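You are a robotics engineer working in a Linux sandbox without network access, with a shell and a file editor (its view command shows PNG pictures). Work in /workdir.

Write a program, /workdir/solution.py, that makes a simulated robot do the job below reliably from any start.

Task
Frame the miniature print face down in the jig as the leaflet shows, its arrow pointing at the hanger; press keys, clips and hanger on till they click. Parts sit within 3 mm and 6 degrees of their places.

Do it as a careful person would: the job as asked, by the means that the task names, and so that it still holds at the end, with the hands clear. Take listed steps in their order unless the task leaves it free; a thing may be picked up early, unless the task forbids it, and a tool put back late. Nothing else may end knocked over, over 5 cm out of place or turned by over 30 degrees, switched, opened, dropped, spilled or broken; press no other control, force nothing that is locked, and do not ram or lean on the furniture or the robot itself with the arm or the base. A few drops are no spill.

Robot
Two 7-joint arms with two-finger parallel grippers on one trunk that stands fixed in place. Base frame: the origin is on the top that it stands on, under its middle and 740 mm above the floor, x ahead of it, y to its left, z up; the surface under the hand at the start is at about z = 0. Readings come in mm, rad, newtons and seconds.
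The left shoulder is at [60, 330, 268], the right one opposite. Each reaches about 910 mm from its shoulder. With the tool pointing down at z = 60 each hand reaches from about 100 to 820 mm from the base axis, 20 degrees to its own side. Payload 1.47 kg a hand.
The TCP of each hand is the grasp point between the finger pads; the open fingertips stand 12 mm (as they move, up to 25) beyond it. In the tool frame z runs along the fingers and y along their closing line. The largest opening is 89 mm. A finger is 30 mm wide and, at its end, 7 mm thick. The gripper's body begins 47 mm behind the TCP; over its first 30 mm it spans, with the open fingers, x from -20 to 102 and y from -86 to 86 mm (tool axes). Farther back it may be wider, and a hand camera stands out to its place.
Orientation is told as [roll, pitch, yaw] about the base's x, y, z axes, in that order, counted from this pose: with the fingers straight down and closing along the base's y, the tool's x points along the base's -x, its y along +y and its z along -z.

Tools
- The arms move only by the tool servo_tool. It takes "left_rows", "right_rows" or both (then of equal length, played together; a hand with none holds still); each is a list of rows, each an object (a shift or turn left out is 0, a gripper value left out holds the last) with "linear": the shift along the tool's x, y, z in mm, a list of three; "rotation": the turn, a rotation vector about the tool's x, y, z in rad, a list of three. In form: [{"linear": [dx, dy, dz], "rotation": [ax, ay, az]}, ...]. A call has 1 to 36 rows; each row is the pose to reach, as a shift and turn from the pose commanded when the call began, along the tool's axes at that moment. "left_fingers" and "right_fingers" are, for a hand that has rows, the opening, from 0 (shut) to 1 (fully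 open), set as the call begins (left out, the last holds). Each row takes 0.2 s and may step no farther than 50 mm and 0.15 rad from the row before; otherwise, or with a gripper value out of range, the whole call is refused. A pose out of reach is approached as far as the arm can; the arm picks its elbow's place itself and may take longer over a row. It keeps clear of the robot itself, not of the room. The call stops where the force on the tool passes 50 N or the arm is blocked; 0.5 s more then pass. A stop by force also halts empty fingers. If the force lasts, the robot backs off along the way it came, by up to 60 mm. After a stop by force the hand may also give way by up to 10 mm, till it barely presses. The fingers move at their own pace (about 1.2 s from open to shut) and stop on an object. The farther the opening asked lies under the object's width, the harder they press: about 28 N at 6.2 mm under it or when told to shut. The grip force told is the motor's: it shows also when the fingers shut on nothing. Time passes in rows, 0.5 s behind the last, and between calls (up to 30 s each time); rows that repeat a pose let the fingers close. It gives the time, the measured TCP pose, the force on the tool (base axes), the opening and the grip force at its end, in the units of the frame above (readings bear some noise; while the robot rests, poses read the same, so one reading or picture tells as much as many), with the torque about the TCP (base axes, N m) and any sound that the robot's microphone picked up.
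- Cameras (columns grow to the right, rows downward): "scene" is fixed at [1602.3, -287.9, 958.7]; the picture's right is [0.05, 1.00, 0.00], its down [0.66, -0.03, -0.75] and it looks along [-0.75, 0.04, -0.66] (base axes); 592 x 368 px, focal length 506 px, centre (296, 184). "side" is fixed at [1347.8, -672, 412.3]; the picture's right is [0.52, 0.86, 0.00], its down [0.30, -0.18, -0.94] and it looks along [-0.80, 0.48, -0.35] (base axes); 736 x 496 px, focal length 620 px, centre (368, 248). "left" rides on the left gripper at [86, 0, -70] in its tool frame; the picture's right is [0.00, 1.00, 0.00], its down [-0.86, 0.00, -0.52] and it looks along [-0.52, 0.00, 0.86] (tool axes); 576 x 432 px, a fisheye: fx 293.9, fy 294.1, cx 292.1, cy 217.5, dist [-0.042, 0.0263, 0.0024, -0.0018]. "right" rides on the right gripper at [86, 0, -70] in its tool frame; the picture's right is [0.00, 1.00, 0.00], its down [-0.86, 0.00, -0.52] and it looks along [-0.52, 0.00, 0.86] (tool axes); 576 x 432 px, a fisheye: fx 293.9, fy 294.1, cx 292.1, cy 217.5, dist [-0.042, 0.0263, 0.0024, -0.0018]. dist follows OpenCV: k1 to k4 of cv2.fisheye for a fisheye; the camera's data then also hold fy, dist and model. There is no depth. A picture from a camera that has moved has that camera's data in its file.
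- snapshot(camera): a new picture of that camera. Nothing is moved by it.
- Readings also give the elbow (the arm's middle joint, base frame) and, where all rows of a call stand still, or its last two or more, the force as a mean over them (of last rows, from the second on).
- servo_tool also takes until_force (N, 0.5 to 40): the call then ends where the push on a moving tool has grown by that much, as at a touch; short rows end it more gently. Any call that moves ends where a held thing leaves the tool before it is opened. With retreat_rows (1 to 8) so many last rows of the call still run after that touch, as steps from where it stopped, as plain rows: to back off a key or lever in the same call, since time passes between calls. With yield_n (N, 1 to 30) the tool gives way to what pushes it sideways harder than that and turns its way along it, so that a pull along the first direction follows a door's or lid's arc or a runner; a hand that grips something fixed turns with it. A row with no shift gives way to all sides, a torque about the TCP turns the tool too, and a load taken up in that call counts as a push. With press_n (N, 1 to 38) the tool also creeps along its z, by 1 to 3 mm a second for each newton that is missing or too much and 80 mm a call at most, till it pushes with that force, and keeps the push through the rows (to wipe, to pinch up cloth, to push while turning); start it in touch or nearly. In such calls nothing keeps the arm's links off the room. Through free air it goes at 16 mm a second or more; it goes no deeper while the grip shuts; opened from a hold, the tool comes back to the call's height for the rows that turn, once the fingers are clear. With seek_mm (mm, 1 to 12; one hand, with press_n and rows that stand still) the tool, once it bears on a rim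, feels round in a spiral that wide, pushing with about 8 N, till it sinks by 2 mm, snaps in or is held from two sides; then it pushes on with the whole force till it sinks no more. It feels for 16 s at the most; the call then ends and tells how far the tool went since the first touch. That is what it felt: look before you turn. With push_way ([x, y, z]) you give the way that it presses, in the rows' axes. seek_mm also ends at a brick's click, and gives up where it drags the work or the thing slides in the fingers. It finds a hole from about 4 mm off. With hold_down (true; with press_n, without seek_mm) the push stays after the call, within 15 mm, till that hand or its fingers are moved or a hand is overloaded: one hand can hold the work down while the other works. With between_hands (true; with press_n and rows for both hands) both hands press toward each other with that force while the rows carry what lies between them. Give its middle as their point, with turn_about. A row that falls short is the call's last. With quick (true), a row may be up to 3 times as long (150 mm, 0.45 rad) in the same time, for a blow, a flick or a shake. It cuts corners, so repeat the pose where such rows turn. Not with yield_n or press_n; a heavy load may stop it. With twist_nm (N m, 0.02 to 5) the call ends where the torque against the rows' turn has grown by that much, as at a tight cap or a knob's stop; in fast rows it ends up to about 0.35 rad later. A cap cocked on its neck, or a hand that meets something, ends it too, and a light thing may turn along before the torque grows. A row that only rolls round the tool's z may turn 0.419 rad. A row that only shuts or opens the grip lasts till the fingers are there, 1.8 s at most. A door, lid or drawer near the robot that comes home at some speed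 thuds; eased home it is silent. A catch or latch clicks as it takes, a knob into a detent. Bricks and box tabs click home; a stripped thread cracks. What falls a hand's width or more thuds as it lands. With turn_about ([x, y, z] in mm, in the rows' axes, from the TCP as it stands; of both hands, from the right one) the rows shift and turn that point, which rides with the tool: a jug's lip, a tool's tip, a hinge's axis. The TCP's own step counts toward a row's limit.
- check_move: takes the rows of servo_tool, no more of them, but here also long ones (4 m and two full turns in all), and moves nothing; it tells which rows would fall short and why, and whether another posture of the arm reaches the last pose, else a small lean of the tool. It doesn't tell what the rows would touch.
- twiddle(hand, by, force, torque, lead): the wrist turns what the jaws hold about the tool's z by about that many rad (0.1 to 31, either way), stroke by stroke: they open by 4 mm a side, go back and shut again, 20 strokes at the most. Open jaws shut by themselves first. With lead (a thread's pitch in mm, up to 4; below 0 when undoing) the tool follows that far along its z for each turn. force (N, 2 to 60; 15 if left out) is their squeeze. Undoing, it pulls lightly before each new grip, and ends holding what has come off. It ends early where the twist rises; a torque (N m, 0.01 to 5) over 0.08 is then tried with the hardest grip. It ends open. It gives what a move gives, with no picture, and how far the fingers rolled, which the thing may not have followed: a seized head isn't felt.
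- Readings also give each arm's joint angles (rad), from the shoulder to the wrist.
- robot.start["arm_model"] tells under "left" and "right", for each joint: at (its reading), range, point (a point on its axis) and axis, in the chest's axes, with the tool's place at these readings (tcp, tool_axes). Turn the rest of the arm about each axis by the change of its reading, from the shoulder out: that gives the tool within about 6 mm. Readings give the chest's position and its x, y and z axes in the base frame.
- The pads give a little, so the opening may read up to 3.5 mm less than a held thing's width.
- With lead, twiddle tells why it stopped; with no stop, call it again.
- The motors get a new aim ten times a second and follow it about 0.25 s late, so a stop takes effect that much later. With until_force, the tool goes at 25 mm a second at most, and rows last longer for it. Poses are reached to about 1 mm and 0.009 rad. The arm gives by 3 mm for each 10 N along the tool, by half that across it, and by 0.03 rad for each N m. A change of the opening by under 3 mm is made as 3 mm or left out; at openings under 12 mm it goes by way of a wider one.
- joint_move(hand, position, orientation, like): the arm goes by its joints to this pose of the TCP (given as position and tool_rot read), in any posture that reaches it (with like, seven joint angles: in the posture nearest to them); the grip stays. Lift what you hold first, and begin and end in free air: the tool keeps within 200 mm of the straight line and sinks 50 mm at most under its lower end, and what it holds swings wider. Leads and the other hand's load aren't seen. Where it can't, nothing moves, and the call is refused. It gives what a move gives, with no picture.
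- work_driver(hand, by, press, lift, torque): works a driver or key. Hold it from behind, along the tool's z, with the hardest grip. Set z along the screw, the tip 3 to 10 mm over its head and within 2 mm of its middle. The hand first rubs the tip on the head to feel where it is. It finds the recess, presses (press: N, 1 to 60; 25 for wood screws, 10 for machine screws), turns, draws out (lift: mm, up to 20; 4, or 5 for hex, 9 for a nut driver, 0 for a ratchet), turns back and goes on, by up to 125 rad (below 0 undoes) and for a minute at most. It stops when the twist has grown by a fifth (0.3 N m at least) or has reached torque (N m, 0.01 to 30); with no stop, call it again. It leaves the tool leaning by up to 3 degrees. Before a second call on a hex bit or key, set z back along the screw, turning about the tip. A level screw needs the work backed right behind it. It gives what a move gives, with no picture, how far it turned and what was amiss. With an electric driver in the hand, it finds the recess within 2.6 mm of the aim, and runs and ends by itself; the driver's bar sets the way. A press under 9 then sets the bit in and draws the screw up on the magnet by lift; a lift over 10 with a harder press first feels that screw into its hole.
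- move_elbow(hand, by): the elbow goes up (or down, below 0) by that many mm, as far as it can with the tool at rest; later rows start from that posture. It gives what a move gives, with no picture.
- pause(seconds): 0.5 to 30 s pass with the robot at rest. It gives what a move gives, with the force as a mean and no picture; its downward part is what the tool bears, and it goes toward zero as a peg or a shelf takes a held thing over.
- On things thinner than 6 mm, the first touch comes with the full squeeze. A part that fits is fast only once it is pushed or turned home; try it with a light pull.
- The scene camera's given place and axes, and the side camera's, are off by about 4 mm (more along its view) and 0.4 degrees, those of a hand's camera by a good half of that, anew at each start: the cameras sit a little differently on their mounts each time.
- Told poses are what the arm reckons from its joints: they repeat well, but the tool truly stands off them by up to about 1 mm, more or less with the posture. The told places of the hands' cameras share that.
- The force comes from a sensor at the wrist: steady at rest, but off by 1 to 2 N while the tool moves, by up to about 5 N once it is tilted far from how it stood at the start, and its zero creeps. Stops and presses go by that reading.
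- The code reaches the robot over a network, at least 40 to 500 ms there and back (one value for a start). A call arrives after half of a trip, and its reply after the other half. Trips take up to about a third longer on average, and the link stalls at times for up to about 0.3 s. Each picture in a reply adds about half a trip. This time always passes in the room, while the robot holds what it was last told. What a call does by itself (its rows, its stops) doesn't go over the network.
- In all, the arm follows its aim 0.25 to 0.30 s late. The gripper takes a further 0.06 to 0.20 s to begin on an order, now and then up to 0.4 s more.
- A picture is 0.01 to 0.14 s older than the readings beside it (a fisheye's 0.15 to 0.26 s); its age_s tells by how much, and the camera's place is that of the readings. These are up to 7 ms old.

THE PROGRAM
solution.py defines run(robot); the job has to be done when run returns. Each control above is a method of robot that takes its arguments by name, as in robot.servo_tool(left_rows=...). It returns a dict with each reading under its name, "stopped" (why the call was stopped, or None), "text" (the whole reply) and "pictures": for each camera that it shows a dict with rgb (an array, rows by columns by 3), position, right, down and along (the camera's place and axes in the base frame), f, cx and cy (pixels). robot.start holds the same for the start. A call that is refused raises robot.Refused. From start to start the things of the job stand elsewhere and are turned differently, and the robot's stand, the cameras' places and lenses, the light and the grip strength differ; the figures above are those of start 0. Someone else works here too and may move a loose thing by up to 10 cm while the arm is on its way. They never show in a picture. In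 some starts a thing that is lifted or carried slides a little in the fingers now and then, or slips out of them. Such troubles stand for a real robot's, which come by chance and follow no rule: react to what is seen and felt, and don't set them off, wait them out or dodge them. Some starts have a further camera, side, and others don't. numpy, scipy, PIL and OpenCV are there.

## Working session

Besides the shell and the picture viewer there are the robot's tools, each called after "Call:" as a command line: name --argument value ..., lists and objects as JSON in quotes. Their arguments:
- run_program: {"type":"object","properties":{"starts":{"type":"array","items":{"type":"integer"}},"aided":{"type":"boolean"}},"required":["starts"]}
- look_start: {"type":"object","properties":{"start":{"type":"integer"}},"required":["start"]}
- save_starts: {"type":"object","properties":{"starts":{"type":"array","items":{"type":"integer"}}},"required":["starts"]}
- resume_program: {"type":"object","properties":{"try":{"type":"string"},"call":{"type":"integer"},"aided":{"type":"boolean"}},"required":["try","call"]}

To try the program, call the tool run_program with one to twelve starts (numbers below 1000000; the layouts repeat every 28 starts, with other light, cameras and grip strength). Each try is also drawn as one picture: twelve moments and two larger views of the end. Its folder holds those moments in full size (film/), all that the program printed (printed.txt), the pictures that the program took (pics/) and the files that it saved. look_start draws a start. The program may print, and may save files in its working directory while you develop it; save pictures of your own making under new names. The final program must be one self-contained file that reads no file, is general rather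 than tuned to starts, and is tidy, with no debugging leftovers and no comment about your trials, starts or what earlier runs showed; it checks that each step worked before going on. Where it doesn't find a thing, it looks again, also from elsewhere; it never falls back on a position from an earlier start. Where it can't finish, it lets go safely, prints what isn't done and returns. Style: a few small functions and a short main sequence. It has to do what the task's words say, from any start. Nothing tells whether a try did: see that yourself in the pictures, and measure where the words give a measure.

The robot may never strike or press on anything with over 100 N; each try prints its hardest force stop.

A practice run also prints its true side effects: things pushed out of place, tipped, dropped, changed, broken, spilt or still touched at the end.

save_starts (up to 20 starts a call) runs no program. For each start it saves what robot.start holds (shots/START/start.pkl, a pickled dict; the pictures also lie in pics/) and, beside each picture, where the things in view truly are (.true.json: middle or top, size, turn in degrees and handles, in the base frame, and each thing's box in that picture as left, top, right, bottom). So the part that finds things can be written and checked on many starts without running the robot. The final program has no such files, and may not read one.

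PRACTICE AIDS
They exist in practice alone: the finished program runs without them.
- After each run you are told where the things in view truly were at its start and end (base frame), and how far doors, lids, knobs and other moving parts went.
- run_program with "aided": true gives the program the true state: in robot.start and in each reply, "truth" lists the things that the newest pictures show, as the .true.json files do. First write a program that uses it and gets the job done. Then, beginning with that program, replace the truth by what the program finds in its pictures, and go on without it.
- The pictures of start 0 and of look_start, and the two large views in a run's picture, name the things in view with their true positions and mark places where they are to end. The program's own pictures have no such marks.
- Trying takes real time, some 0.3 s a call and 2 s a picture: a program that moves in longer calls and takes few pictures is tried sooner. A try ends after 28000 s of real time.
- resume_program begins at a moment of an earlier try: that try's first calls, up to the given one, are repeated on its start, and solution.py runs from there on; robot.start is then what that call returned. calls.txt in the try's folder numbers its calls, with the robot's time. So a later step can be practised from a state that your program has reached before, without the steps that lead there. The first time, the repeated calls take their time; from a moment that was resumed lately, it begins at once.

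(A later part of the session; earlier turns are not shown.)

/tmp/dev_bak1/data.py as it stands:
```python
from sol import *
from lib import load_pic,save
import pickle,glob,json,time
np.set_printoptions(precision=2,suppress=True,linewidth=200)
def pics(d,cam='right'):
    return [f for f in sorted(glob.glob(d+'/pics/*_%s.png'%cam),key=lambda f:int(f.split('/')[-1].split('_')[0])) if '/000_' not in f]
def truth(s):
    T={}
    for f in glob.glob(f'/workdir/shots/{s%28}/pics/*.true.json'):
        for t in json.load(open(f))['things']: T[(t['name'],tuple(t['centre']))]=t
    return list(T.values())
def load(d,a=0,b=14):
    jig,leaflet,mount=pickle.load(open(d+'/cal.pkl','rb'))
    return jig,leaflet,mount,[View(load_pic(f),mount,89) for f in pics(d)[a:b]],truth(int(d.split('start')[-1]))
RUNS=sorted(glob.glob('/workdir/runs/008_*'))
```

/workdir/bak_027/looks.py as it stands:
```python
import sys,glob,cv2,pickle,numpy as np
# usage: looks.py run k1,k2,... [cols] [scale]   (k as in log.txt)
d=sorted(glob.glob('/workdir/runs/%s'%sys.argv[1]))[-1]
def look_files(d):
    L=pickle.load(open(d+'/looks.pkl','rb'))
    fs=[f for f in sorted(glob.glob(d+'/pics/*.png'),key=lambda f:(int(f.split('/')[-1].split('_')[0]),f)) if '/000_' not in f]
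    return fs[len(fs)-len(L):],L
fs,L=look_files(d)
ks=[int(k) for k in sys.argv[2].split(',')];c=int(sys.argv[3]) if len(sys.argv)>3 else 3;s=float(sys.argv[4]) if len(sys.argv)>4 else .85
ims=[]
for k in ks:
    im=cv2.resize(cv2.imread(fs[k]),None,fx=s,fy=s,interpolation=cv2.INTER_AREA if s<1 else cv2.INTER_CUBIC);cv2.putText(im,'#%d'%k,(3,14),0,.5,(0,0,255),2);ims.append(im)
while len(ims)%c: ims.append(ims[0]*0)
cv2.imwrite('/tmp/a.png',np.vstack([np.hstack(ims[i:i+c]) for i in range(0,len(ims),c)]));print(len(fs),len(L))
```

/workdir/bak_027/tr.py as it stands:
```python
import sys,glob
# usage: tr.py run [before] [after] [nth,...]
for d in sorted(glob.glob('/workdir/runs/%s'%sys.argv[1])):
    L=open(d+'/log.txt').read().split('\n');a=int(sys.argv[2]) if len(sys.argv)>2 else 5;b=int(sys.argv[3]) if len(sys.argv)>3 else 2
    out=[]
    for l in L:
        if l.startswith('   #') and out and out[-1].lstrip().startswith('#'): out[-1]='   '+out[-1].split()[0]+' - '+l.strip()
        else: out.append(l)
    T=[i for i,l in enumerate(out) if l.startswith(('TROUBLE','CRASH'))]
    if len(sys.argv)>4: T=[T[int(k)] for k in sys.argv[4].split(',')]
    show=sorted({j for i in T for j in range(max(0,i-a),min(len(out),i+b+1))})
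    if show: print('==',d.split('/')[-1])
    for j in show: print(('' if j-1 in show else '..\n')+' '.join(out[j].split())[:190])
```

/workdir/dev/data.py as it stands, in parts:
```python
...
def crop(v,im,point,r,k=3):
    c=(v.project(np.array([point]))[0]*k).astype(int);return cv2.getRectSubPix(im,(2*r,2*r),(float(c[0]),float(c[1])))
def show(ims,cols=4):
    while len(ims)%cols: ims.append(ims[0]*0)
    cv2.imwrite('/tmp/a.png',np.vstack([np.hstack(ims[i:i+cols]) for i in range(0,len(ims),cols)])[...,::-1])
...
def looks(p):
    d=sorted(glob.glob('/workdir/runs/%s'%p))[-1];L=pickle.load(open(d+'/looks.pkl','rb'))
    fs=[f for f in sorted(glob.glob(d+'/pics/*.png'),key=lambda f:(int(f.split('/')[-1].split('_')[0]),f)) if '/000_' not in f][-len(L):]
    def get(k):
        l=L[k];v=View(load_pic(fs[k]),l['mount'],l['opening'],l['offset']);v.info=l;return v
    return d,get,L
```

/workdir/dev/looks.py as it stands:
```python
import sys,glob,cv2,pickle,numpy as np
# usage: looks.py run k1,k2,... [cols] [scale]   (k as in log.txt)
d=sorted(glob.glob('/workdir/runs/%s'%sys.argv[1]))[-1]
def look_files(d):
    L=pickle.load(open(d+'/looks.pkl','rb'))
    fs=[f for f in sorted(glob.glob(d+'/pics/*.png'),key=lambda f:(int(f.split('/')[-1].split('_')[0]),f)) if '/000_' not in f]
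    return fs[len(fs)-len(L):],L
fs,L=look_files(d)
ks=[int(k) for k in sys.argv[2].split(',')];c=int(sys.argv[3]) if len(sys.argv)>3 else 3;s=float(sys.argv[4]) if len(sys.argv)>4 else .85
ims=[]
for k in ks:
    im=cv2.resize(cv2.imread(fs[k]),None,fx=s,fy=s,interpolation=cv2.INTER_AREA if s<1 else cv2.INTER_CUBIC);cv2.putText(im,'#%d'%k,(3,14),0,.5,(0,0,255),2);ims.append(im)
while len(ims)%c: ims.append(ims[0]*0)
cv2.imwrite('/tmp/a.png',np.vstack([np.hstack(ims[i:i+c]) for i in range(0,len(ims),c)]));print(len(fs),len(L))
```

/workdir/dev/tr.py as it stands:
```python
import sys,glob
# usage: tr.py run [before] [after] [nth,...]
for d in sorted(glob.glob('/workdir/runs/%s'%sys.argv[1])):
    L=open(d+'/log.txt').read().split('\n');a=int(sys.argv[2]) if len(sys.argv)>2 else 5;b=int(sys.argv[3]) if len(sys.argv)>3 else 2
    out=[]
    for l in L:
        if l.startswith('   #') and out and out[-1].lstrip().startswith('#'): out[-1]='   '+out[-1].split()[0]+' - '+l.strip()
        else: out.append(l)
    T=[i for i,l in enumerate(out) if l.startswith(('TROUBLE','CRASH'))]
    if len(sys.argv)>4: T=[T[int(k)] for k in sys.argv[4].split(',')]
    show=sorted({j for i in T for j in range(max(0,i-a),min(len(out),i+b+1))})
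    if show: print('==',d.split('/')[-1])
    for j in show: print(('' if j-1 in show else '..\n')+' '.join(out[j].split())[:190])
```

Call:
run_program --starts '[1,2,4,7,8,9,11,13]'

```text
start 1: the program ran to its end; ended at 2042 s after 1014 calls; force stops 0; side effects: none; picture: runs/028_start1/film.png
truly, at the start (base frame, mm): short frame rail middle [718.0, -537.0, 21.0], turned 45.0 degrees; long frame rail middle [737.0, -387.0, 21.0], turned 135.0 degrees; short frame rail middle [225.0, -65.0, 21.0], turned -49.0 degrees; long frame rail middle [339.0, -10.0, 21.0], turned 133.0 degrees; clear pane middle [580.0, -424.0, 18.0], turned 135.0 degrees; window mat middle [647.0, -491.0, 18.0], turned 135.0 degrees; miniature print middle [368.0, -212.0, 20.0], turned 135.0 degrees; backing board middle [322.0, -162.0, 21.0], turned 35.0 degrees; butterfly key middle [684.0, -207.0, 16.0], turned 35.0 degrees; butterfly key middle [659.0, -155.0, 16.0], turned 66.0 degrees; butterfly key middle [550.0, -49.0, 16.0], turned 97.0 degrees; butterfly key middle [462.0, -54.0, 16.0], turned 61.0 degrees; brass clip middle [743.0, -325.0, 15.0], turned 176.0 degrees; brass clip middle [826.0, -355.0, 15.0], turned -58.0 degrees; brass clip middle [381.0, 23.0, 15.0], turned -1.0 degrees; brass clip middle [602.0, -113.0, 15.0], turned 97.0 degrees
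truly, at the end (base frame, mm): short frame rail middle [478.0, -313.0, 35.0], turned -45.0 degrees; long frame rail middle [559.0, -290.0, 35.0], turned 45.0 degrees; short frame rail middle [582.0, -209.0, 35.0], turned 135.0 degrees; long frame rail middle [501.0, -233.0, 35.0], turned -135.0 degrees; clear pane middle [530.0, -261.0, 28.0], turned 135.0 degrees; window mat middle [530.0, -261.0, 30.0], turned -45.0 degrees; miniature print middle [529.0, -261.0, 32.0], turned -45.0 degrees; backing board middle [529.0, -261.0, 39.0], turned 135.0 degrees; butterfly key middle [614.0, -239.0, 34.0], turned 45.0 degrees; butterfly key middle [446.0, -284.0, 34.0], turned 45.0 degrees; butterfly key middle [507.0, -345.0, 34.0], turned -45.0 degrees; butterfly key middle [554.0, -177.0, 34.0], turned -45.0 degrees; brass clip middle [554.0, -286.0, 47.0], turned 46.0 degrees; brass clip middle [483.0, -308.0, 47.0], turned -45.0 degrees; brass clip middle [506.0, -237.0, 47.0], turned -133.0 degrees; brass clip middle [577.0, -214.0, 47.0], turned 135.0 degrees
DONE 17

start 2: the program ran to its end; ended at 1365 s after 845 calls; force stops 0; side effects: framing back is still touched; picture: runs/028_start2/film.png
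truly, at the start (base frame, mm): short frame rail middle [738.0, -546.0, 21.0], turned 37.0 degrees; long frame rail middle [786.0, -417.0, 21.0], turned -34.0 degrees; short frame rail middle [259.0, -9.0, 21.0], turned 48.0 degrees; long frame rail middle [405.0, -55.0, 21.0], turned 135.0 degrees; clear pane middle [580.0, -424.0, 18.0], turned 135.0 degrees; window mat middle [647.0, -491.0, 18.0], turned 135.0 degrees; miniature print middle [368.0, -212.0, 18.0], turned 135.0 degrees; backing board middle [301.0, -145.0, 23.0], turned 135.0 degrees; butterfly key middle [763.0, -283.0, 16.0], turned 120.0 degrees; butterfly key middle [893.0, -413.0, 16.0], turned 57.0 degrees; butterfly key middle [477.0, -63.0, 16.0], turned -63.0 degrees; butterfly key middle [369.0, -92.0, 16.0], turned -38.0 degrees; brass clip middle [667.0, -316.0, 15.0], turned 62.0 degrees; brass clip middle [660.0, -391.0, 15.0], turned -134.0 degrees; brass clip middle [602.0, -96.0, 15.0], turned -136.0 degrees; brass clip middle [522.0, -127.0, 15.0], turned -45.0 degrees
truly, at the end (base frame, mm): short frame rail middle [478.0, -314.0, 35.0], turned -45.0 degrees; long frame rail middle [501.0, -233.0, 35.0], turned -135.0 degrees; short frame rail middle [581.0, -210.0, 35.0], turned 135.0 degrees; long frame rail middle [558.0, -291.0, 35.0], turned 45.0 degrees; clear pane middle [580.0, -424.0, 18.0], turned 135.0 degrees; window mat middle [647.0, -491.0, 18.0], turned 135.0 degrees; miniature print middle [368.0, -212.0, 18.0], turned 135.0 degrees; backing board middle [319.0, -5.0, 93.0], turned 135.0 degrees; butterfly key middle [507.0, -346.0, 34.0], turned -44.0 degrees; butterfly key middle [613.0, -239.0, 34.0], turned 46.0 degrees; butterfly key middle [552.0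, -178.0, 34.0], turned 133.0 degrees; butterfly key middle [416.0, -177.0, 26.0], turned -4.0 degrees; brass clip middle [667.0, -316.0, 15.0], turned 62.0 degrees; brass clip middle [660.0, -391.0, 15.0], turned -134.0 degrees; brass clip middle [603.0, -96.0, 15.0], turned -136.0 degrees; brass clip middle [522.0, -127.0, 15.0], turned -45.0 degrees
Not done no free spot for the backing
lution.py", line 1720, in run
    try: let_go(b)
         ~~~~~~^^^
  File "solution.py", line 1600, in let_go
    put_down(bench, arm.held)
    ~~~~~~~~^^^^^^^^^^^^^^^^^
  File "solution.py", line 1233, in put_down
    spot = spot_for(bench, held)
  File "solution.py", line 1124, in spot_for
    raise Trouble("no free spot for the %s" % kind.name)
<run_path>.Trouble: no free spot for the backing

DONE 7

start 4: the program ran to its end; ended at 1797 s after 1088 calls; force stops 0; side effects: framing back is still touched; picture: runs/028_start4/film.png
truly, at the start (base frame, mm): short frame rail middle [719.0, -571.0, 21.0], turned -14.0 degrees; long frame rail middle [737.0, -387.0, 21.0], turned 135.0 degrees; short frame rail middle [239.0, -97.0, 21.0], turned -135.0 degrees; long frame rail middle [320.0, 13.0, 21.0], turned -43.0 degrees; clear pane middle [580.0, -424.0, 18.0], turned 135.0 degrees; window mat middle [647.0, -491.0, 18.0], turned 135.0 degrees; miniature print middle [368.0, -212.0, 18.0], turned 135.0 degrees; backing board middle [342.0, -148.0, 23.0], turned 69.0 degrees; butterfly key middle [815.0, -309.0, 16.0], turned -124.0 degrees; butterfly key middle [803.0, -503.0, 16.0], turned 111.0 degrees; butterfly key middle [582.0, -73.0, 16.0], turned 175.0 degrees; butterfly key middle [602.0, -139.0, 16.0], turned -9.0 degrees; brass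 clip middle [851.0, -343.0, 15.0], turned -1.0 degrees; brass clip middle [635.0, -310.0, 15.0], turned 137.0 degrees; brass clip middle [491.0, -146.0, 15.0], turned 161.0 degrees; brass clip middle [465.0, -34.0, 15.0], turned 110.0 degrees
truly, at the end (base frame, mm): short frame rail middle [478.0, -313.0, 35.0], turned -45.0 degrees; long frame rail middle [501.0, -233.0, 35.0], turned -135.0 degrees; short frame rail middle [582.0, -210.0, 35.0], turned 135.0 degrees; long frame rail middle [559.0, -290.0, 35.0], turned 45.0 degrees; clear pane middle [535.0, -410.0, 10.0], turned -60.0 degrees; window mat middle [647.0, -491.0, 18.0], turned 135.0 degrees; miniature print middle [368.0, -212.0, 18.0], turned 135.0 degrees; backing board middle [391.0, 25.0, 94.0], turned 69.0 degrees; butterfly key middle [614.0, -239.0, 34.0], turned 45.0 degrees; butterfly key middle [446.0, -285.0, 34.0], turned 44.0 degrees; butterfly key middle [554.0, -178.0, 34.0], turned 134.0 degrees; butterfly key middle [507.0, -345.0, 34.0], turned 134.0 degrees; brass clip middle [851.0, -343.0, 15.0], turned -1.0 degrees; brass clip middle [635.0, -310.0, 15.0], turned 137.0 degrees; brass clip middle [491.0, -146.0, 15.0], turned 161.0 degrees; brass clip middle [465.0, -34.0, 15.0], turned 110.0 degrees
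Not done no free spot for the backing
lution.py", line 1720, in run
    try: let_go(b)
         ~~~~~~^^^
  File "solution.py", line 1600, in let_go
    put_down(bench, arm.held)
    ~~~~~~~~^^^^^^^^^^^^^^^^^
  File "solution.py", line 1233, in put_down
    spot = spot_for(bench, held)
  File "solution.py", line 1124, in spot_for
    raise Trouble("no free spot for the %s" % kind.name)
<run_path>.Trouble: no free spot for the backing

DONE 8

start 7: the program ran to its end; ended at 546 s after 365 calls; force stops 0; side effects: none; picture: runs/028_start7/film.png
truly, at the start (base frame, mm): short frame rail middle [663.0, -592.0, 21.0], turned -135.0 degrees; long frame rail middle [702.0, -422.0, 21.0], turned 135.0 degrees; short frame rail middle [153.0, -115.0, 21.0], turned 107.0 degrees; long frame rail middle [369.0, -90.0, 21.0], turned 135.0 degrees; clear pane middle [545.0, -459.0, 18.0], turned 135.0 degrees; window mat middle [612.0, -527.0, 18.0], turned 135.0 degrees; miniature print middle [334.0, -248.0, 18.0], turned 137.0 degrees; backing board middle [292.0, -195.0, 21.0], turned 146.0 degrees; butterfly key middle [639.0, -430.0, 16.0], turned -5.0 degrees; butterfly key middle [606.0, -338.0, 16.0], turned -101.0 degrees; butterfly key middle [528.0, -87.0, 16.0], turned 150.0 degrees; butterfly key middle [561.0, -120.0, 16.0], turned -101.0 degrees; brass clip middle [807.0, -441.0, 15.0], turned 39.0 degrees; brass clip middle [874.0, -421.0, 15.0], turned -110.0 degrees; brass clip middle [485.0, -70.0, 15.0], turned 165.0 degrees; brass clip middle [294.0, 10.0, 15.0], turned 71.0 degrees
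truly, at the end (base frame, mm): short frame rail middle [664.0, -591.0, 21.0], turned -136.0 degrees; long frame rail middle [466.0, -268.0, 35.0], turned -135.0 degrees; short frame rail middle [547.0, -245.0, 35.0], turned 135.0 degrees; long frame rail middle [524.0, -326.0, 35.0], turned 45.0 degrees; clear pane middle [545.0, -459.0, 18.0], turned 135.0 degrees; window mat middle [612.0, -527.0, 18.0], turned 135.0 degrees; miniature print middle [334.0, -248.0, 18.0], turned 137.0 degrees; backing board middle [292.0, -195.0, 21.0], turned 146.0 degrees; butterfly key middle [639.0, -430.0, 16.0], turned -5.0 degrees; butterfly key middle [606.0, -338.0, 16.0], turned -101.0 degrees; butterfly key middle [528.0, -87.0, 16.0], turned 150.0 degrees; butterfly key middle [561.0, -120.0, 16.0], turned -101.0 degrees; brass clip middle [807.0, -441.0, 15.0], turned 39.0 degrees; brass clip middle [874.0, -421.0, 15.0], turned -110.0 degrees; brass clip middle [485.0, -70.0, 15.0], turned 165.0 degrees; brass clip middle [294.0, 10.0, 15.0], turned 71.0 degrees
Not done no clear way for the right arm
DONE 3

start 8: the program ran to its end; ended at 1345 s after 842 calls; force stops 0; side effects: none; picture: runs/028_start8/film.png
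truly, at the start (base frame, mm): short frame rail middle [749.0, -546.0, 21.0], turned 110.0 degrees; long frame rail middle [857.0, -447.0, 21.0], turned -159.0 degrees; short frame rail middle [229.0, -62.0, 21.0], turned 94.0 degrees; long frame rail middle [405.0, -55.0, 21.0], turned 135.0 degrees; clear pane middle [580.0, -424.0, 18.0], turned 135.0 degrees; window mat middle [647.0, -491.0, 18.0], turned 135.0 degrees; miniature print middle [368.0, -212.0, 18.0], turned 135.0 degrees; backing board middle [389.0, 111.0, 21.0], turned 131.0 degrees; butterfly key middle [648.0, -189.0, 16.0], turned -22.0 degrees; butterfly key middle [691.0, -167.0, 16.0], turned -7.0 degrees; butterfly key middle [594.0, -133.0, 16.0], turned 118.0 degrees; butterfly key middle [474.0, -39.0, 16.0], turned 68.0 degrees; brass clip middle [686.0, -297.0, 15.0], turned 133.0 degrees; brass clip middle [809.0, -366.0, 15.0], turned 154.0 degrees; brass clip middle [384.0, -103.0, 15.0], turned -160.0 degrees; brass clip middle [290.0, 7.0, 15.0], turned 61.0 degrees
truly, at the end (base frame, mm): short frame rail middle [478.0, -313.0, 35.0], turned -45.0 degrees; long frame rail middle [501.0, -233.0, 35.0], turned -135.0 degrees; short frame rail middle [581.0, -210.0, 35.0], turned 135.0 degrees; long frame rail middle [559.0, -290.0, 35.0], turned 45.0 degrees; clear pane middle [530.0, -262.0, 28.0], turned -45.0 degrees; window mat middle [530.0, -262.0, 30.0], turned -45.0 degrees; miniature print middle [530.0, -262.0, 32.0], turned -45.0 degrees; backing board middle [495.0, -169.0, 28.0], turned 140.0 degrees; butterfly key middle [614.0, -239.0, 34.0], turned -135.0 degrees; butterfly key middle [507.0, -345.0, 34.0], turned 133.0 degrees; butterfly key middle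 [446.0, -284.0, 34.0], turned 44.0 degrees; butterfly key middle [553.0, -178.0, 34.0], turned -45.0 degrees; brass clip middle [686.0, -297.0, 15.0], turned 133.0 degrees; brass clip middle [809.0, -366.0, 15.0], turned 154.0 degrees; brass clip middle [384.0, -103.0, 15.0], turned -160.0 degrees; brass clip middle [290.0, 7.0, 15.0], turned 61.0 degrees
Not done the backing can't be got at
DONE 11

start 9: the program ran to its end; ended at 786 s after 523 calls; force stops 0; side effects: none; picture: runs/028_start9/film.png
truly, at the start (base frame, mm): short frame rail middle [698.0, -557.0, 21.0], turned -135.0 degrees; long frame rail middle [763.0, -306.0, 21.0], turned -135.0 degrees; short frame rail middle [224.0, -65.0, 21.0], turned -163.0 degrees; long frame rail middle [405.0, -55.0, 21.0], turned 135.0 degrees; clear pane middle [580.0, -424.0, 18.0], turned 135.0 degrees; window mat middle [647.0, -491.0, 18.0], turned 135.0 degrees; miniature print middle [368.0, -212.0, 18.0], turned 135.0 degrees; backing board middle [381.0, -167.0, 25.0], turned -161.0 degrees; butterfly key middle [840.0, -473.0, 16.0], turned -131.0 degrees; butterfly key middle [818.0, -388.0, 16.0], turned -131.0 degrees; butterfly key middle [623.0, -157.0, 16.0], turned -160.0 degrees; butterfly key middle [267.0, -147.0, 16.0], turned 149.0 degrees; brass clip middle [690.0, -222.0, 15.0], turned -67.0 degrees; brass clip middle [684.0, -274.0, 15.0], turned -154.0 degrees; brass clip middle [501.0, -134.0, 15.0], turned 88.0 degrees; brass clip middle [480.0, -53.0, 15.0], turned 131.0 degrees
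truly, at the end (base frame, mm): short frame rail middle [560.0, -81.0, 21.0], turned 135.0 degrees; long frame rail middle [501.0, -233.0, 35.0], turned -135.0 degrees; short frame rail middle [567.0, -220.0, 38.0], turned -100.0 degrees; long frame rail middle [559.0, -291.0, 35.0], turned 45.0 degrees; clear pane middle [580.0, -424.0, 18.0], turned 135.0 degrees; window mat middle [647.0, -491.0, 18.0], turned 135.0 degrees; miniature print middle [367.0, -212.0, 18.0], turned 135.0 degrees; backing board middle [380.0, -166.0, 25.0], turned -161.0 degrees; butterfly key middle [840.0, -473.0, 16.0], turned -131.0 degrees; butterfly key middle [818.0, -388.0, 16.0], turned -131.0 degrees; butterfly key middle [623.0, -157.0, 16.0], turned -160.0 degrees; butterfly key middle [267.0, -147.0, 16.0], turned 149.0 degrees; brass clip middle [689.0, -222.0, 15.0], turned -67.0 degrees; brass clip middle [684.0, -274.0, 15.0], turned -154.0 degrees; brass clip middle [501.0, -134.0, 15.0], turned 88.0 degrees; brass clip middle [479.0, -53.0, 15.0], turned 131.0 degrees
Not done the rail doesn't go into the jig
DONE 2

start 11: the program ran to its end; ended at 606 s after 338 calls; force stops 0; side effects: framing back is still touched; picture: runs/028_start11/film.png
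truly, at the start (base frame, mm): short frame rail middle [751.0, -561.0, 21.0], turned 131.0 degrees; long frame rail middle [737.0, -387.0, 21.0], turned 135.0 degrees; short frame rail middle [239.0, -97.0, 21.0], turned -135.0 degrees; long frame rail middle [371.0, -28.0, 21.0], turned -39.0 degrees; clear pane middle [580.0, -424.0, 18.0], turned 135.0 degrees; window mat middle [647.0, -491.0, 18.0], turned 135.0 degrees; miniature print middle [368.0, -212.0, 20.0], turned 135.0 degrees; backing board middle [340.0, -185.0, 23.0], turned 31.0 degrees; butterfly key middle [667.0, -213.0, 16.0], turned -139.0 degrees; butterfly key middle [658.0, -298.0, 16.0], turned -11.0 degrees; butterfly key middle [613.0, -114.0, 16.0], turned 6.0 degrees; butterfly key middle [288.0, -23.0, 16.0], turned 103.0 degrees; brass clip middle [618.0, -338.0, 15.0], turned 89.0 degrees; brass clip middle [715.0, -246.0, 15.0], turned 5.0 degrees; brass clip middle [515.0, -38.0, 15.0], turned -102.0 degrees; brass clip middle [483.0, 7.0, 15.0], turned 16.0 degrees
truly, at the end (base frame, mm): short frame rail middle [466.0, -316.0, 48.0], turned 115.0 degrees; long frame rail middle [502.0, -232.0, 35.0], turned -135.0 degrees; short frame rail middle [582.0, -210.0, 35.0], turned 135.0 degrees; long frame rail middle [560.0, -290.0, 35.0], turned 45.0 degrees; clear pane middle [580.0, -424.0, 18.0], turned 135.0 degrees; window mat middle [647.0, -491.0, 18.0], turned 135.0 degrees; miniature print middle [368.0, -212.0, 18.0], turned 135.0 degrees; backing board middle [425.0, -111.0, 93.0], turned 32.0 degrees; butterfly key middle [667.0, -213.0, 16.0], turned -139.0 degrees; butterfly key middle [658.0, -298.0, 16.0], turned -11.0 degrees; butterfly key middle [613.0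, -114.0, 16.0], turned 6.0 degrees; butterfly key middle [288.0, -23.0, 16.0], turned 103.0 degrees; brass clip middle [618.0, -338.0, 15.0], turned 89.0 degrees; brass clip middle [715.0, -246.0, 15.0], turned 5.0 degrees; brass clip middle [515.0, -38.0, 15.0], turned -102.0 degrees; brass clip middle [483.0, 7.0, 15.0], turned 16.0 degrees
Not done no free spot for the backing
lution.py", line 1720, in run
    try: let_go(b)
         ~~~~~~^^^
  File "solution.py", line 1600, in let_go
    put_down(bench, arm.held)
    ~~~~~~~~^^^^^^^^^^^^^^^^^
  File "solution.py", line 1233, in put_down
    spot = spot_for(bench, held)
  File "solution.py", line 1124, in spot_for
    raise Trouble("no free spot for the %s" % kind.name)
<run_path>.Trouble: no free spot for the backing

DONE 3

start 13: the program ran to its end; ended at 1304 s after 688 calls; force stops 0; side effects: none; picture: runs/028_start13/film.png
truly, at the start (base frame, mm): short frame rail middle [728.0, -562.0, 21.0], turned -15.0 degrees; long frame rail middle [846.0, -448.0, 21.0], turned -140.0 degrees; short frame rail middle [252.0, -49.0, 21.0], turned 85.0 degrees; long frame rail middle [405.0, -55.0, 21.0], turned 135.0 degrees; clear pane middle [580.0, -424.0, 18.0], turned 135.0 degrees; window mat middle [647.0, -491.0, 18.0], turned 135.0 degrees; miniature print middle [368.0, -213.0, 22.0], turned 135.0 degrees; backing board middle [392.0, -224.0, 23.0], turned 130.0 degrees; butterfly key middle [818.0, -324.0, 16.0], turned 97.0 degrees; butterfly key middle [752.0, -326.0, 16.0], turned 74.0 degrees; butterfly key middle [389.0, 120.0, 16.0], turned 80.0 degrees; butterfly key middle [577.0, -109.0, 16.0], turned 88.0 degrees; brass clip middle [634.0, -312.0, 15.0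], turned 41.0 degrees; brass clip middle [808.0, -371.0, 15.0], turned 29.0 degrees; brass clip middle [313.0, -133.0, 15.0], turned -134.0 degrees; brass clip middle [523.0, -1.0, 15.0], turned -77.0 degrees
truly, at the end (base frame, mm): short frame rail middle [479.0, -314.0, 35.0], turned -45.0 degrees; long frame rail middle [502.0, -233.0, 35.0], turned -135.0 degrees; short frame rail middle [582.0, -210.0, 35.0], turned 135.0 degrees; long frame rail middle [559.0, -291.0, 35.0], turned 45.0 degrees; clear pane middle [582.0, -427.0, 18.0], turned 131.0 degrees; window mat middle [647.0, -491.0, 18.0], turned 135.0 degrees; miniature print middle [370.0, -216.0, 21.0], turned 137.0 degrees; backing board middle [396.0, -229.0, 21.0], turned 135.0 degrees; butterfly key middle [818.0, -324.0, 16.0], turned 97.0 degrees; butterfly key middle [752.0, -326.0, 16.0], turned 74.0 degrees; butterfly key middle [500.0, -122.0, 16.0], turned 135.0 degrees; butterfly key middle [553.0, -178.0, 34.0], turned 45.0 degrees; brass clip middle [634.0, -312.0, 15.0], turned 41.0 degrees; brass clip middle [808.0, -371.0, 15.0], turned 29.0 degrees; brass clip middle [313.0, -133.0, 15.0], turned -134.0 degrees; brass clip middle [523.0, -1.0, 15.0], turned -77.0 degrees
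Not done the key doesn't go into its place
DONE 4
```

```bash
cd /workdir/runs && for s in 1 2 4 7; do echo "== $s"; grep -E '^(PLAN|FAULT|TROUBLE|Not done|  examine|  turned|  tuck|  lost|  tipped|  still|  refused|   !!.*(leant|stopped))' 028_start$s/log.txt | cut -c1-170; done
```

```text
== 1
PLAN {2: 'lift', 7: 'topple', 11: 'offset', 8: 'lift', 12: 'turn', 16: 'topple'}
FAULT lift short rail [-82. 354.  51.]
TROUBLE dropped 109
TROUBLE the short rail is not where it was 149
  refused 2 [ 0.25  0.6   0.05  1.45 -0.03  1.09 -1.62] [ 0.67  0.91  0.    1.24 -0.98  1.63  2.26]
FAULT topple key [145. -11.  58.]
TROUBLE dropped 340
  examine [ 620.46 -165.05    9.  ] key:0.46 fallen key:0.77 fallen key:0.39
  refused 2 [ 0.26  0.43  0.05  1.63 -0.02  1.08 -1.6 ] [ 0.68  0.85  0.    1.23 -0.98  1.67  2.21]
  tipped [ 633.3 -139.3   32.1] [ 0.69  1.11 -0.04  1.17 -0.94  1.54  2.35] 15.989731462674001
  examine [ 637.41 -152.98    9.  ] key:0.90 fallen key:0.41 fallen key:0.32
FAULT lift pane [ -79. -150.   57.]
TROUBLE dropped 484
FAULT offset [ 2.45 -1.38]
  tuck [ 5.76  0.37 -1.5 ] None
  tuck [ 5.13 -0.11 -1.4 ] None
  tuck [ 5.43  0.44 -1.4 ] None
  tuck [ 5.28 -0.41 -1.6 ] None
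FAULT turn
  turned -8.79330413629335 None 28.1 12.3
  turned 2.815076310332917 None 18.2 12.3
FAULT topple hanger [137. 336.  46.]
TROUBLE dropped 927
  examine [400.5   65.41   9.  ] hanger:0.91 fallen hanger:0.41 fallen hanger:0.42
== 2
PLAN {2: 'transit', 5: 'transit', 11: 'offset', 10: 'hand', 15: 'turn', 14: 'line'}
FAULT transit short rail [ 29. 193.  64.]
TROUBLE dropped 141
  refused 2 [ 0.82  0.97 -1.46  1.72  1.41  0.56 -0.55] [ 1.09 -0.02  0.    2.03 -0.94  1.33  1.95]
TROUBLE the short rail is not in the fingers 238
FAULT transit key [-21. 141.  65.]
TROUBLE dropped 346
  refused 2 [ 0.45  1.43 -1.29  1.13  2.17  0.91 -1.24] [ 0.75  0.49 -0.5   2.38 -0.16 -0.58  0.36]
  refused 2 [ 0.16 -0.36  0.53  2.8   0.29  0.67  2.79] [ 1.18  0.24 -0.5   2.2   0.18  0.73  2.92]
  examine [ 560.37 -404.51    9.  ] key:0.26 fallen key:0.30 fallen key:0.30
  examine [ 592.13 -160.87    9.  ] key:0.29 fallen key:0.27 fallen key:0.31
  examine [ 569.09 -393.59    9.  ] key:0.28 fallen key:0.25 fallen key:0.28
  examine [ 559.02 -402.36    9.  ] key:0.25 fallen key:0.28 fallen key:0.26
  examine [ 557.51 -403.72    9.  ] key:0.24 fallen key:0.30 fallen key:0.30
  examine [ 553.62 -407.53    9.  ] key:0.33 fallen key:0.27 fallen key:0.29
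  examine [ 566.5  -394.29    9.  ] key:0.43 fallen key:0.26 fallen key:0.27
  examine [ 421.12 -174.37    9.  ] key:0.35 fallen key:0.37 fallen key:0.35
  examine [ 520.13 -382.63    9.  ] key:0.28 fallen key:0.29 fallen key:0.29
TROUBLE the backing is not in the fingers 729
  examine [ 568.27 -394.37    9.  ] key:0.29 fallen key:0.27 fallen key:0.29
  examine [ 559.34 -402.92    9.  ] key:0.25 fallen key:0.34 fallen key:0.38
  examine [ 622.75 -527.01    9.  ] key:0.30 fallen key:0.33 fallen key:0.36
  examine [ 555.76 -406.18    9.  ] key:0.29 fallen key:0.27 fallen key:0.29
TROUBLE no free spot for the backing 822
TROUBLE no free spot for the backing 826
TROUBLE no free spot for the backing 830
TROUBLE no free spot for the backing 834
TROUBLE no free spot for the backing 838
Not done no free spot for the backing
== 4
PLAN {3: 'transit', 5: 'topple', 11: 'offset', 9: 'line', 13: 'turn', 16: 'transit'}
TROUBLE the short rail is not in the fingers 107
TROUBLE the short rail is not in the fingers 181
TROUBLE the short rail is not in the fingers 242
FAULT transit short rail [ -13. -115.   65.]
TROUBLE dropped 292
FAULT topple key [145.  18.  34.]
TROUBLE dropped 404
  examine [ 614.59 -134.05    9.  ] key:0.24 fallen key:0.26 fallen key:0.76
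  refused 2 [ 0.3   0.45  0.06  1.6  -0.03  1.09 -1.51] [ 0.73  0.8   0.    1.32 -0.97  1.65  2.25]
  tipped [ 610.8 -117.5   33.4] [ 0.74  1.06 -0.04  1.26 -0.94  1.52  2.39] 16.894872099144223
  examine [ 613.01 -125.06    9.  ] key:0.96 fallen key:0.40 fallen key:0.30
TROUBLE the right arm was stopped on its way 561
  examine [ 651.87 -360.61    9.  ] key:0.46 fallen key:0.81 fallen key:0.40
  refused 2 [ 0.    0.48 -0.07  1.66  0.04  1.    2.87] [-0.39  0.56  0.    1.83  1.33  1.16 -2.32]
  tipped [ 660.9 -370.1   33.6] [-0.42  0.79  0.04  1.76  1.38  1.11 -2.48] 17.487799332481913
  examine [ 666.99 -359.38    9.  ] key:0.93 fallen key:0.43 fallen key:0.31
TROUBLE no pane can be got at 934
TROUBLE the backing is not in the fingers 1025
TROUBLE no free spot for the backing 1070
TROUBLE no free spot for the backing 1074
TROUBLE no free spot for the backing 1078
TROUBLE no free spot for the backing 1082
Not done no free spot for the backing
== 7
PLAN {3: 'lift', 4: 'line', 10: 'offset', 8: 'transit', 12: 'turn', 16: 'transit'}
FAULT lift short rail [ -90. -325.   50.]
TROUBLE dropped 146
  examine [ 806.27 -440.11    9.  ] hanger:0.51 fallen hanger:0.40 fallen hanger:0.57
  examine [ 819.58 -452.01    9.  ] hanger:0.42 fallen hanger:0.38 fallen hanger:0.40
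TROUBLE no clear way for the right arm 205
  examine [375.13  74.29   9.  ] hanger:0.77 fallen hanger:0.41 fallen hanger:0.46
TROUBLE no clear way for the right arm 252
TROUBLE no clear way for the right arm 288
TROUBLE no clear way for the right arm 324
TROUBLE no clear way for the right arm 360
Not done no clear way for the right arm
```

```bash
cd /workdir/runs && for s in 8 9 11 13; do echo "== $s"; grep -E '^(PLAN|FAULT|TROUBLE|Not done|  examine|  turned|  tuck|  lost|  tipped|  still|   !!.*(leant|stopped))' 028_start$s/log.txt | cut -c1-170; done; cd ../dev; python3 tr.py 028_start4 7 1 0,1,2
```

```text
== 8
PLAN {2: 'transit', 7: 'line', 10: 'offset', 11: 'transit', 15: 'turn', 16: 'topple'}
FAULT transit short rail [ 22. 128.  65.]
TROUBLE dropped 128
  examine [ 685.37 -298.72    9.  ] hanger:0.33 fallen hanger:0.26 fallen hanger:0.46
  examine [ 385.6  -105.08    9.  ] hanger:0.35 fallen hanger:0.30 fallen hanger:0.39
  examine [ 810.38 -361.22    9.  ] hanger:0.56 fallen hanger:0.39 fallen hanger:0.52
  examine [ 694.83 -288.1     9.  ] hanger:0.32 fallen hanger:0.28 fallen hanger:0.31
  examine [379.75 -94.4    9.  ] hanger:0.28 fallen hanger:0.26 fallen hanger:0.30
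  examine [ 809.16 -365.41    9.  ] clip:0.81 fallen clip:0.42 fallen clip:0.40 fallen clip:0.59
FAULT line key [-77.  44.  41.]
  lost over the seat
FAULT offset [ 2.55 -2.06]
  tuck [ 5.6  0.3 -1.1] None
  tuck [ 5.33  0.33 -1.  ] None
  tuck [ 5.29 -0.19 -0.9 ] None
  tuck [ 6.03 -0.1  -1.2 ] None
FAULT transit backing [39. 87. 65.]
TROUBLE dropped 568
  examine [385.82  81.35   9.  ] hanger:0.75 fallen hanger:0.45 fallen hanger:0.50
TROUBLE the backing can't be got at 615
  examine [ 807.47 -366.93    9.  ] hanger:0.44 fallen hanger:0.33 fallen hanger:0.48
TROUBLE no clear way for the right arm 670
  examine [385.13  82.18   9.  ] hanger:0.80 fallen hanger:0.45 fallen hanger:0.46
  examine [ 809.34 -365.23    9.  ] clip:0.85 fallen clip:0.38 fallen clip:0.39 fallen clip:0.59
  examine [290.69   7.6    9.  ] clip:0.81 fallen clip:0.35 fallen clip:0.33 fallen clip:0.54
  examine [ 383.32 -102.64    9.  ] clip:0.82 fallen clip:0.40 fallen clip:0.39 fallen clip:0.50
  examine [ 686.63 -296.88    9.  ] clip:0.81 fallen clip:0.33 fallen clip:0.40 fallen clip:0.50
TROUBLE the backing can't be got at 765
TROUBLE no backing is in sight and free 801
TROUBLE the backing can't be got at 837
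Not done the backing can't be got at
== 9
PLAN {2: 'transit', 5: 'transit', 10: 'offset', 8: 'lift', 14: 'turn', 16: 'topple'}
FAULT transit short rail [56. 47. 65.]
TROUBLE dropped 123
TROUBLE the rail doesn't go into the jig 198
TROUBLE the rail doesn't go into the jig 273
TROUBLE the rail doesn't go into the jig 353
TROUBLE the rail doesn't go into the jig 433
TROUBLE the rail doesn't go into the jig 513
Not done the rail doesn't go into the jig
== 11
PLAN {3: 'transit', 5: 'line', 8: 'offset', 9: 'transit', 12: 'snapped', 16: 'line'}
FAULT transit short rail [-68.  13.  65.]
TROUBLE dropped 186
TROUBLE the backing is not in the fingers 230
TROUBLE no free spot for the backing 322
TROUBLE no free spot for the backing 326
TROUBLE no free spot for the backing 330
TROUBLE no free spot for the backing 334
Not done no free spot for the backing
== 13
PLAN {3: 'transit', 4: 'topple', 11: 'offset', 8: 'transit', 13: 'snapped', 12: 'line'}
FAULT transit short rail [-40. -71.  64.]
TROUBLE dropped 169
FAULT topple key [145.  63.  50.]
TROUBLE dropped 248
  examine [ 586.82 -106.28    9.  ] key:0.30 fallen key:0.30 fallen key:0.69
  tipped [578.3 -86.7  33.4] [ 0.82  1.   -0.04  1.36 -0.94  1.5   2.43] 16.630808519369864
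  examine [581.06 -92.86   9.  ] key:0.78 fallen key:0.42 fallen key:0.33
TROUBLE the key didn't click 405
TROUBLE the key doesn't go into its place 463
TROUBLE the key doesn't go into its place 535
TROUBLE the key doesn't go into its place 601
  examine [ 558.24 -408.19    9.  ] key:0.35 fallen key:0.28 fallen key:0.33
TROUBLE the key doesn't go into its place 676
Not done the key doesn't go into its place
== 028_start4
..
lower 0 0.9 -0.4206991050411588 [-0.15 0.5 ]
#24
result long rail 0.99/280 [ 0.35 -0.4 0.42 -0.14 0.12 0.07]
STEP 2 short rail call 99
#25
pick short rail support 0.89 [-0.43 -0.3 0.11 0. ] cost 0.0 tilt 0.0 width 30 twist -0.489
grip 30.0 21.6 [-0.17 0.16 0.09] twist -0.543
TROUBLE the short rail is not in the fingers 107
#26 - #36
..
result short rail 0.90/198 [-0.05 -0.39 0.62 0.19 -0.3 0.13]
STEP 3 short rail call 168
#42
pick short rail support 0.95 [-0.84 -0.52 0.22 -0. ] cost 2.2 tilt 0.7 width 30 twist -1.131
grip 30.0 21.8 [-0.2 -0.23 0.44] twist -1.052
#43
held 0.92 [ 0.07 -0.09 0.34 0.01 0.12 0.04] 0.92 [ 0.05 -0.09 0.28 0.01 0.31 0.03]
TROUBLE the short rail is not in the fingers 181
#44 - #54
..
grip 30.0 21.8 [-0.09 -0.1 -0.07] twist -1.056
#56
held 0.93 [ 0.12 -0.05 0.21 0.01 0.07 0.08] 0.92 [ 0.09 -0.04 0.11 0.04 0.35 0.07]
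put down [ 31. -195.] 0.3451135594464674
#57
pick short rail support 0.91 [ 0.21 0.55 0.14 -0. ] cost 0.0 tilt 0.0 width 30 twist -0.906
grip 30.0 21.6 [-0.41 -0.37 0.36] twist -0.848
TROUBLE the short rail is not in the fingers 242
#58 - #68
```

```bash
cd /workdir/runs && ls 028_start4; sed -n '104,112p;177,184p;238,245p' 028_start4/calls.txt | cut -c1-260; cd ../dev; python3 looks.py 028_start4 25,26,43,44,57,58 3 0.7
```

```text
calls.txt
film
film.png
log.txt
looks.pkl
pics
printed.txt
s0.pkl
s1.pkl
s2.pkl
s3.pkl
s4.pkl
s5.pkl
s6.pkl
s7.pkl
s8.pkl
s99.pkl
solution.py
104 166.1 s servo_tool
105 167.9 s servo_tool
106 169.7 s servo_tool
107 171.1 s servo_tool
108 171.2 s snapshot
109 172.0 s servo_tool
110 172.8 s servo_tool
111 174.0 s servo_tool
112 177.0 s servo_tool
177 278.2 s servo_tool
178 278.2 s snapshot
179 280.3 s servo_tool
180 284.1 s joint_move
181 286.3 s servo_tool
182 286.4 s snapshot
183 287.2 s servo_tool
184 288.4 s servo_tool
238 391.2 s snapshot
239 392.9 s servo_tool
240 394.7 s servo_tool
241 396.7 s servo_tool
242 398.3 s servo_tool
243 398.4 s snapshot
244 399.3 s servo_tool
245 400.1 s servo_tool
264 264
```

View /tmp/a.png

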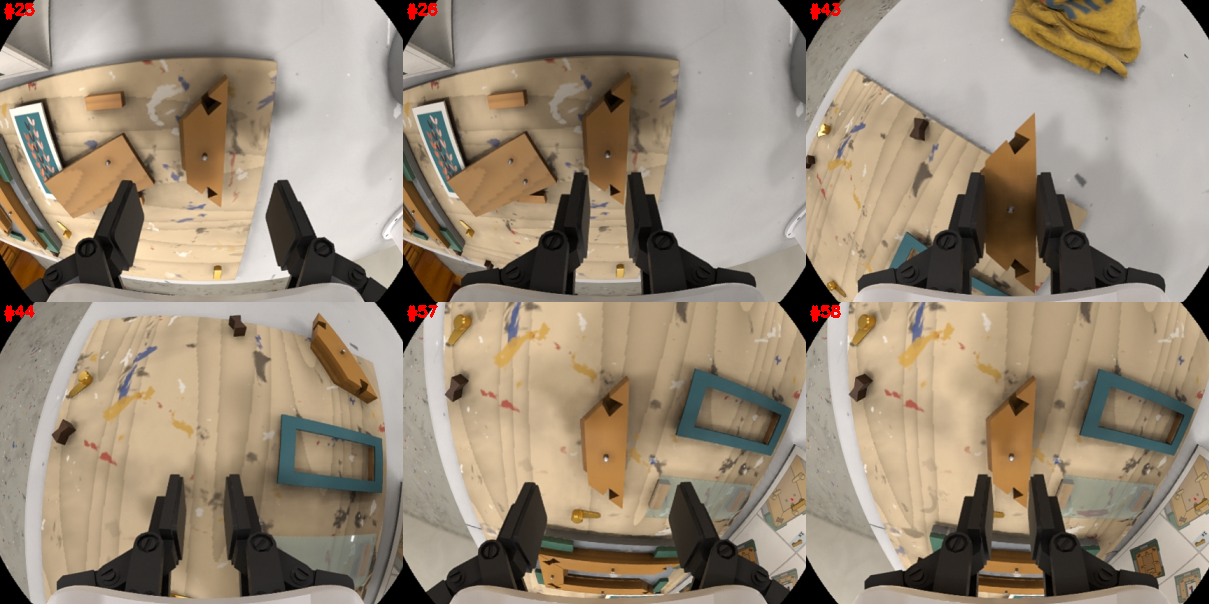

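```bash
cd /workdir/dev && grep -n -B4 -E '^  examine' ../runs/028_start13/log.txt | head -14 | cut -c1-150; grep -B4 -E '^  examine' ../runs/028_start4/log.txt | tr '\n' ' ' | cut -c1-900; echo; python3 tr.py 028_start13 32 0 2 | grep -v held
```

```text
138-  rail 0.907357 [ 0.13  0.18 -0.23 -0.   -0.    0.  ]
139-   #65
140-   #66
141-   #67
142:  examine [ 586.82 -106.28    9.  ] key:0.30 fallen key:0.30 fallen key:0.69
--
163-  rail 0.87820446 [ 0.15  0.03  0.24  0.   -0.    0.  ]
164-   #80
165-   #81
166-   #82
167:  examine [581.06 -92.86   9.  ] key:0.78 fallen key:0.42 fallen key:0.33
--
328-  rail 0.7772803 [ 0.52 -0.44  0.17 -0.   -0.    0.  ]
329-   #147
  rail 0.8809258 [ 0.35 -0.3   0.15 -0.   -0.    0.  ]    #106    #107    #108   examine [ 614.59 -134.05    9.  ] key:0.24 fallen key:0.26 fallen key:0.76 --   rail 0.81633294 [ 0.13 -0.02  0.4  -0.   -0.   -0.01]    #121    #122    #123   examine [ 613.01 -125.06    9.  ] key:0.96 fallen key:0.40 fallen key:0.30 --    #143    #144    #145    #146   examine [ 651.87 -360.61    9.  ] key:0.46 fallen key:0.81 fallen key:0.40 --    #158    #159    #160    #161   examine [ 666.99 -359.38    9.  ] key:0.93 fallen key:0.43 fallen key:0.31 

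== 028_start13
..
pick key support 0.84 [-0.53 0.03 -0.01 -0.02] cost 0.0 tilt 0.0 width 11 twist 0.003
grip 12.0 20.2 [ 0.16 0.29 -0. ] twist 0.007
#84
#85
line 0.74/720 base [-0.33 -0.04 0.4 -0.03] miss [ 0.13 0.81 3.27 -0.01 -0.2 0.08]
#86
line 0.79/686 base [-0.06 -0.05 0.83 -0.01] miss [-0.23 -0.21 -0.35 -0.01 -0.26 0.06]
down 7.3125 [ 0.43 -0.02]
press 6 [ 554.6 -177.5 73.5] [0. 0. 5.1]
press 6 [ 554.6 -178.1 66.2] [-1. -0.3 7.1]
top [ 0.33 0.42 -0.7 ]
press 14 [ 555.9 -176.8 65.2] [ 0.3 0.1 13.6]
press 22 [ 555.9 -177. 65.2] [ 1.8 0. 21.3]
press 30 [ 556. -176.9 65.2] [ 0.5 -0.2 30.1]
press 38 [ 555.9 -176.9 65.1] [ 0.4 -0.1 38.9]
press 38 [ 556. -177. 65.1] [ 1.2 -0.4 38.2]
top [ 0.43 2.22 -0.8 ]
press 14 [ 554.6 -175.4 65.2] [ 1.4 0.6 12.2]
press 22 [ 554.7 -175.3 65.2] [-0.4 -0.5 21.5]
press 30 [ 554.6 -175.4 65.2] [-0.6 -0.5 30.3]
press 38 [ 554.6 -175.4 65.1] [ 0.3 -0.8 38.2]
press 38 [ 554.7 -175.5 65.1] [ 0.9 0.3 37.7]
top [-0.27 -1.98 -0.5 ]
press 14 [ 554.8 -179.2 65.4] [ 0.1 0.2 13.8]
press 22 [ 554.9 -179.1 65.4] [-1.1 0.1 22.6]
press 30 [ 554.8 -179.2 65.4] [ 2.2 0.5 28.4]
press 38 [ 554.8 -179.1 65.4] [ 1.2 0.4 37.2]
press 38 [ 554.9 -179.1 65.4] [ 1.3 -0.4 38.4]
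TROUBLE the key didn't click 405
```

```bash
cd /workdir/dev && cat > t.py <<'E'
from data import *
ims=[]
for run,ks,pt in (('028_start13',(65,66,67),(586.8,-106.3,16)),('028_start13',(80,81,82),(581,-92.9,16)),('028_start4',(106,107,108),(614.6,-134,16)),('028_start4',(121,122,123),(613,-125,16)),('028_start4',(144,145,146),(651.9,-360.6,16)),('028_start4',(159,160,161),(667,-359.4,16))):
    d,get,L=looks(run)
    for k in ks:
        v=get(k);im=cv2.resize(np.uint8(255*(v.rgb/255)**.55),None,fx=4,fy=4,interpolation=cv2.INTER_CUBIC)
        c=crop(v,im,pt,100,4).copy();cv2.putText(c,str(k),(3,14),0,.5,(255,0,0),1);ims.append(c)
show(ims,6)
E
python3 t.py
```

```text
(no output)
```

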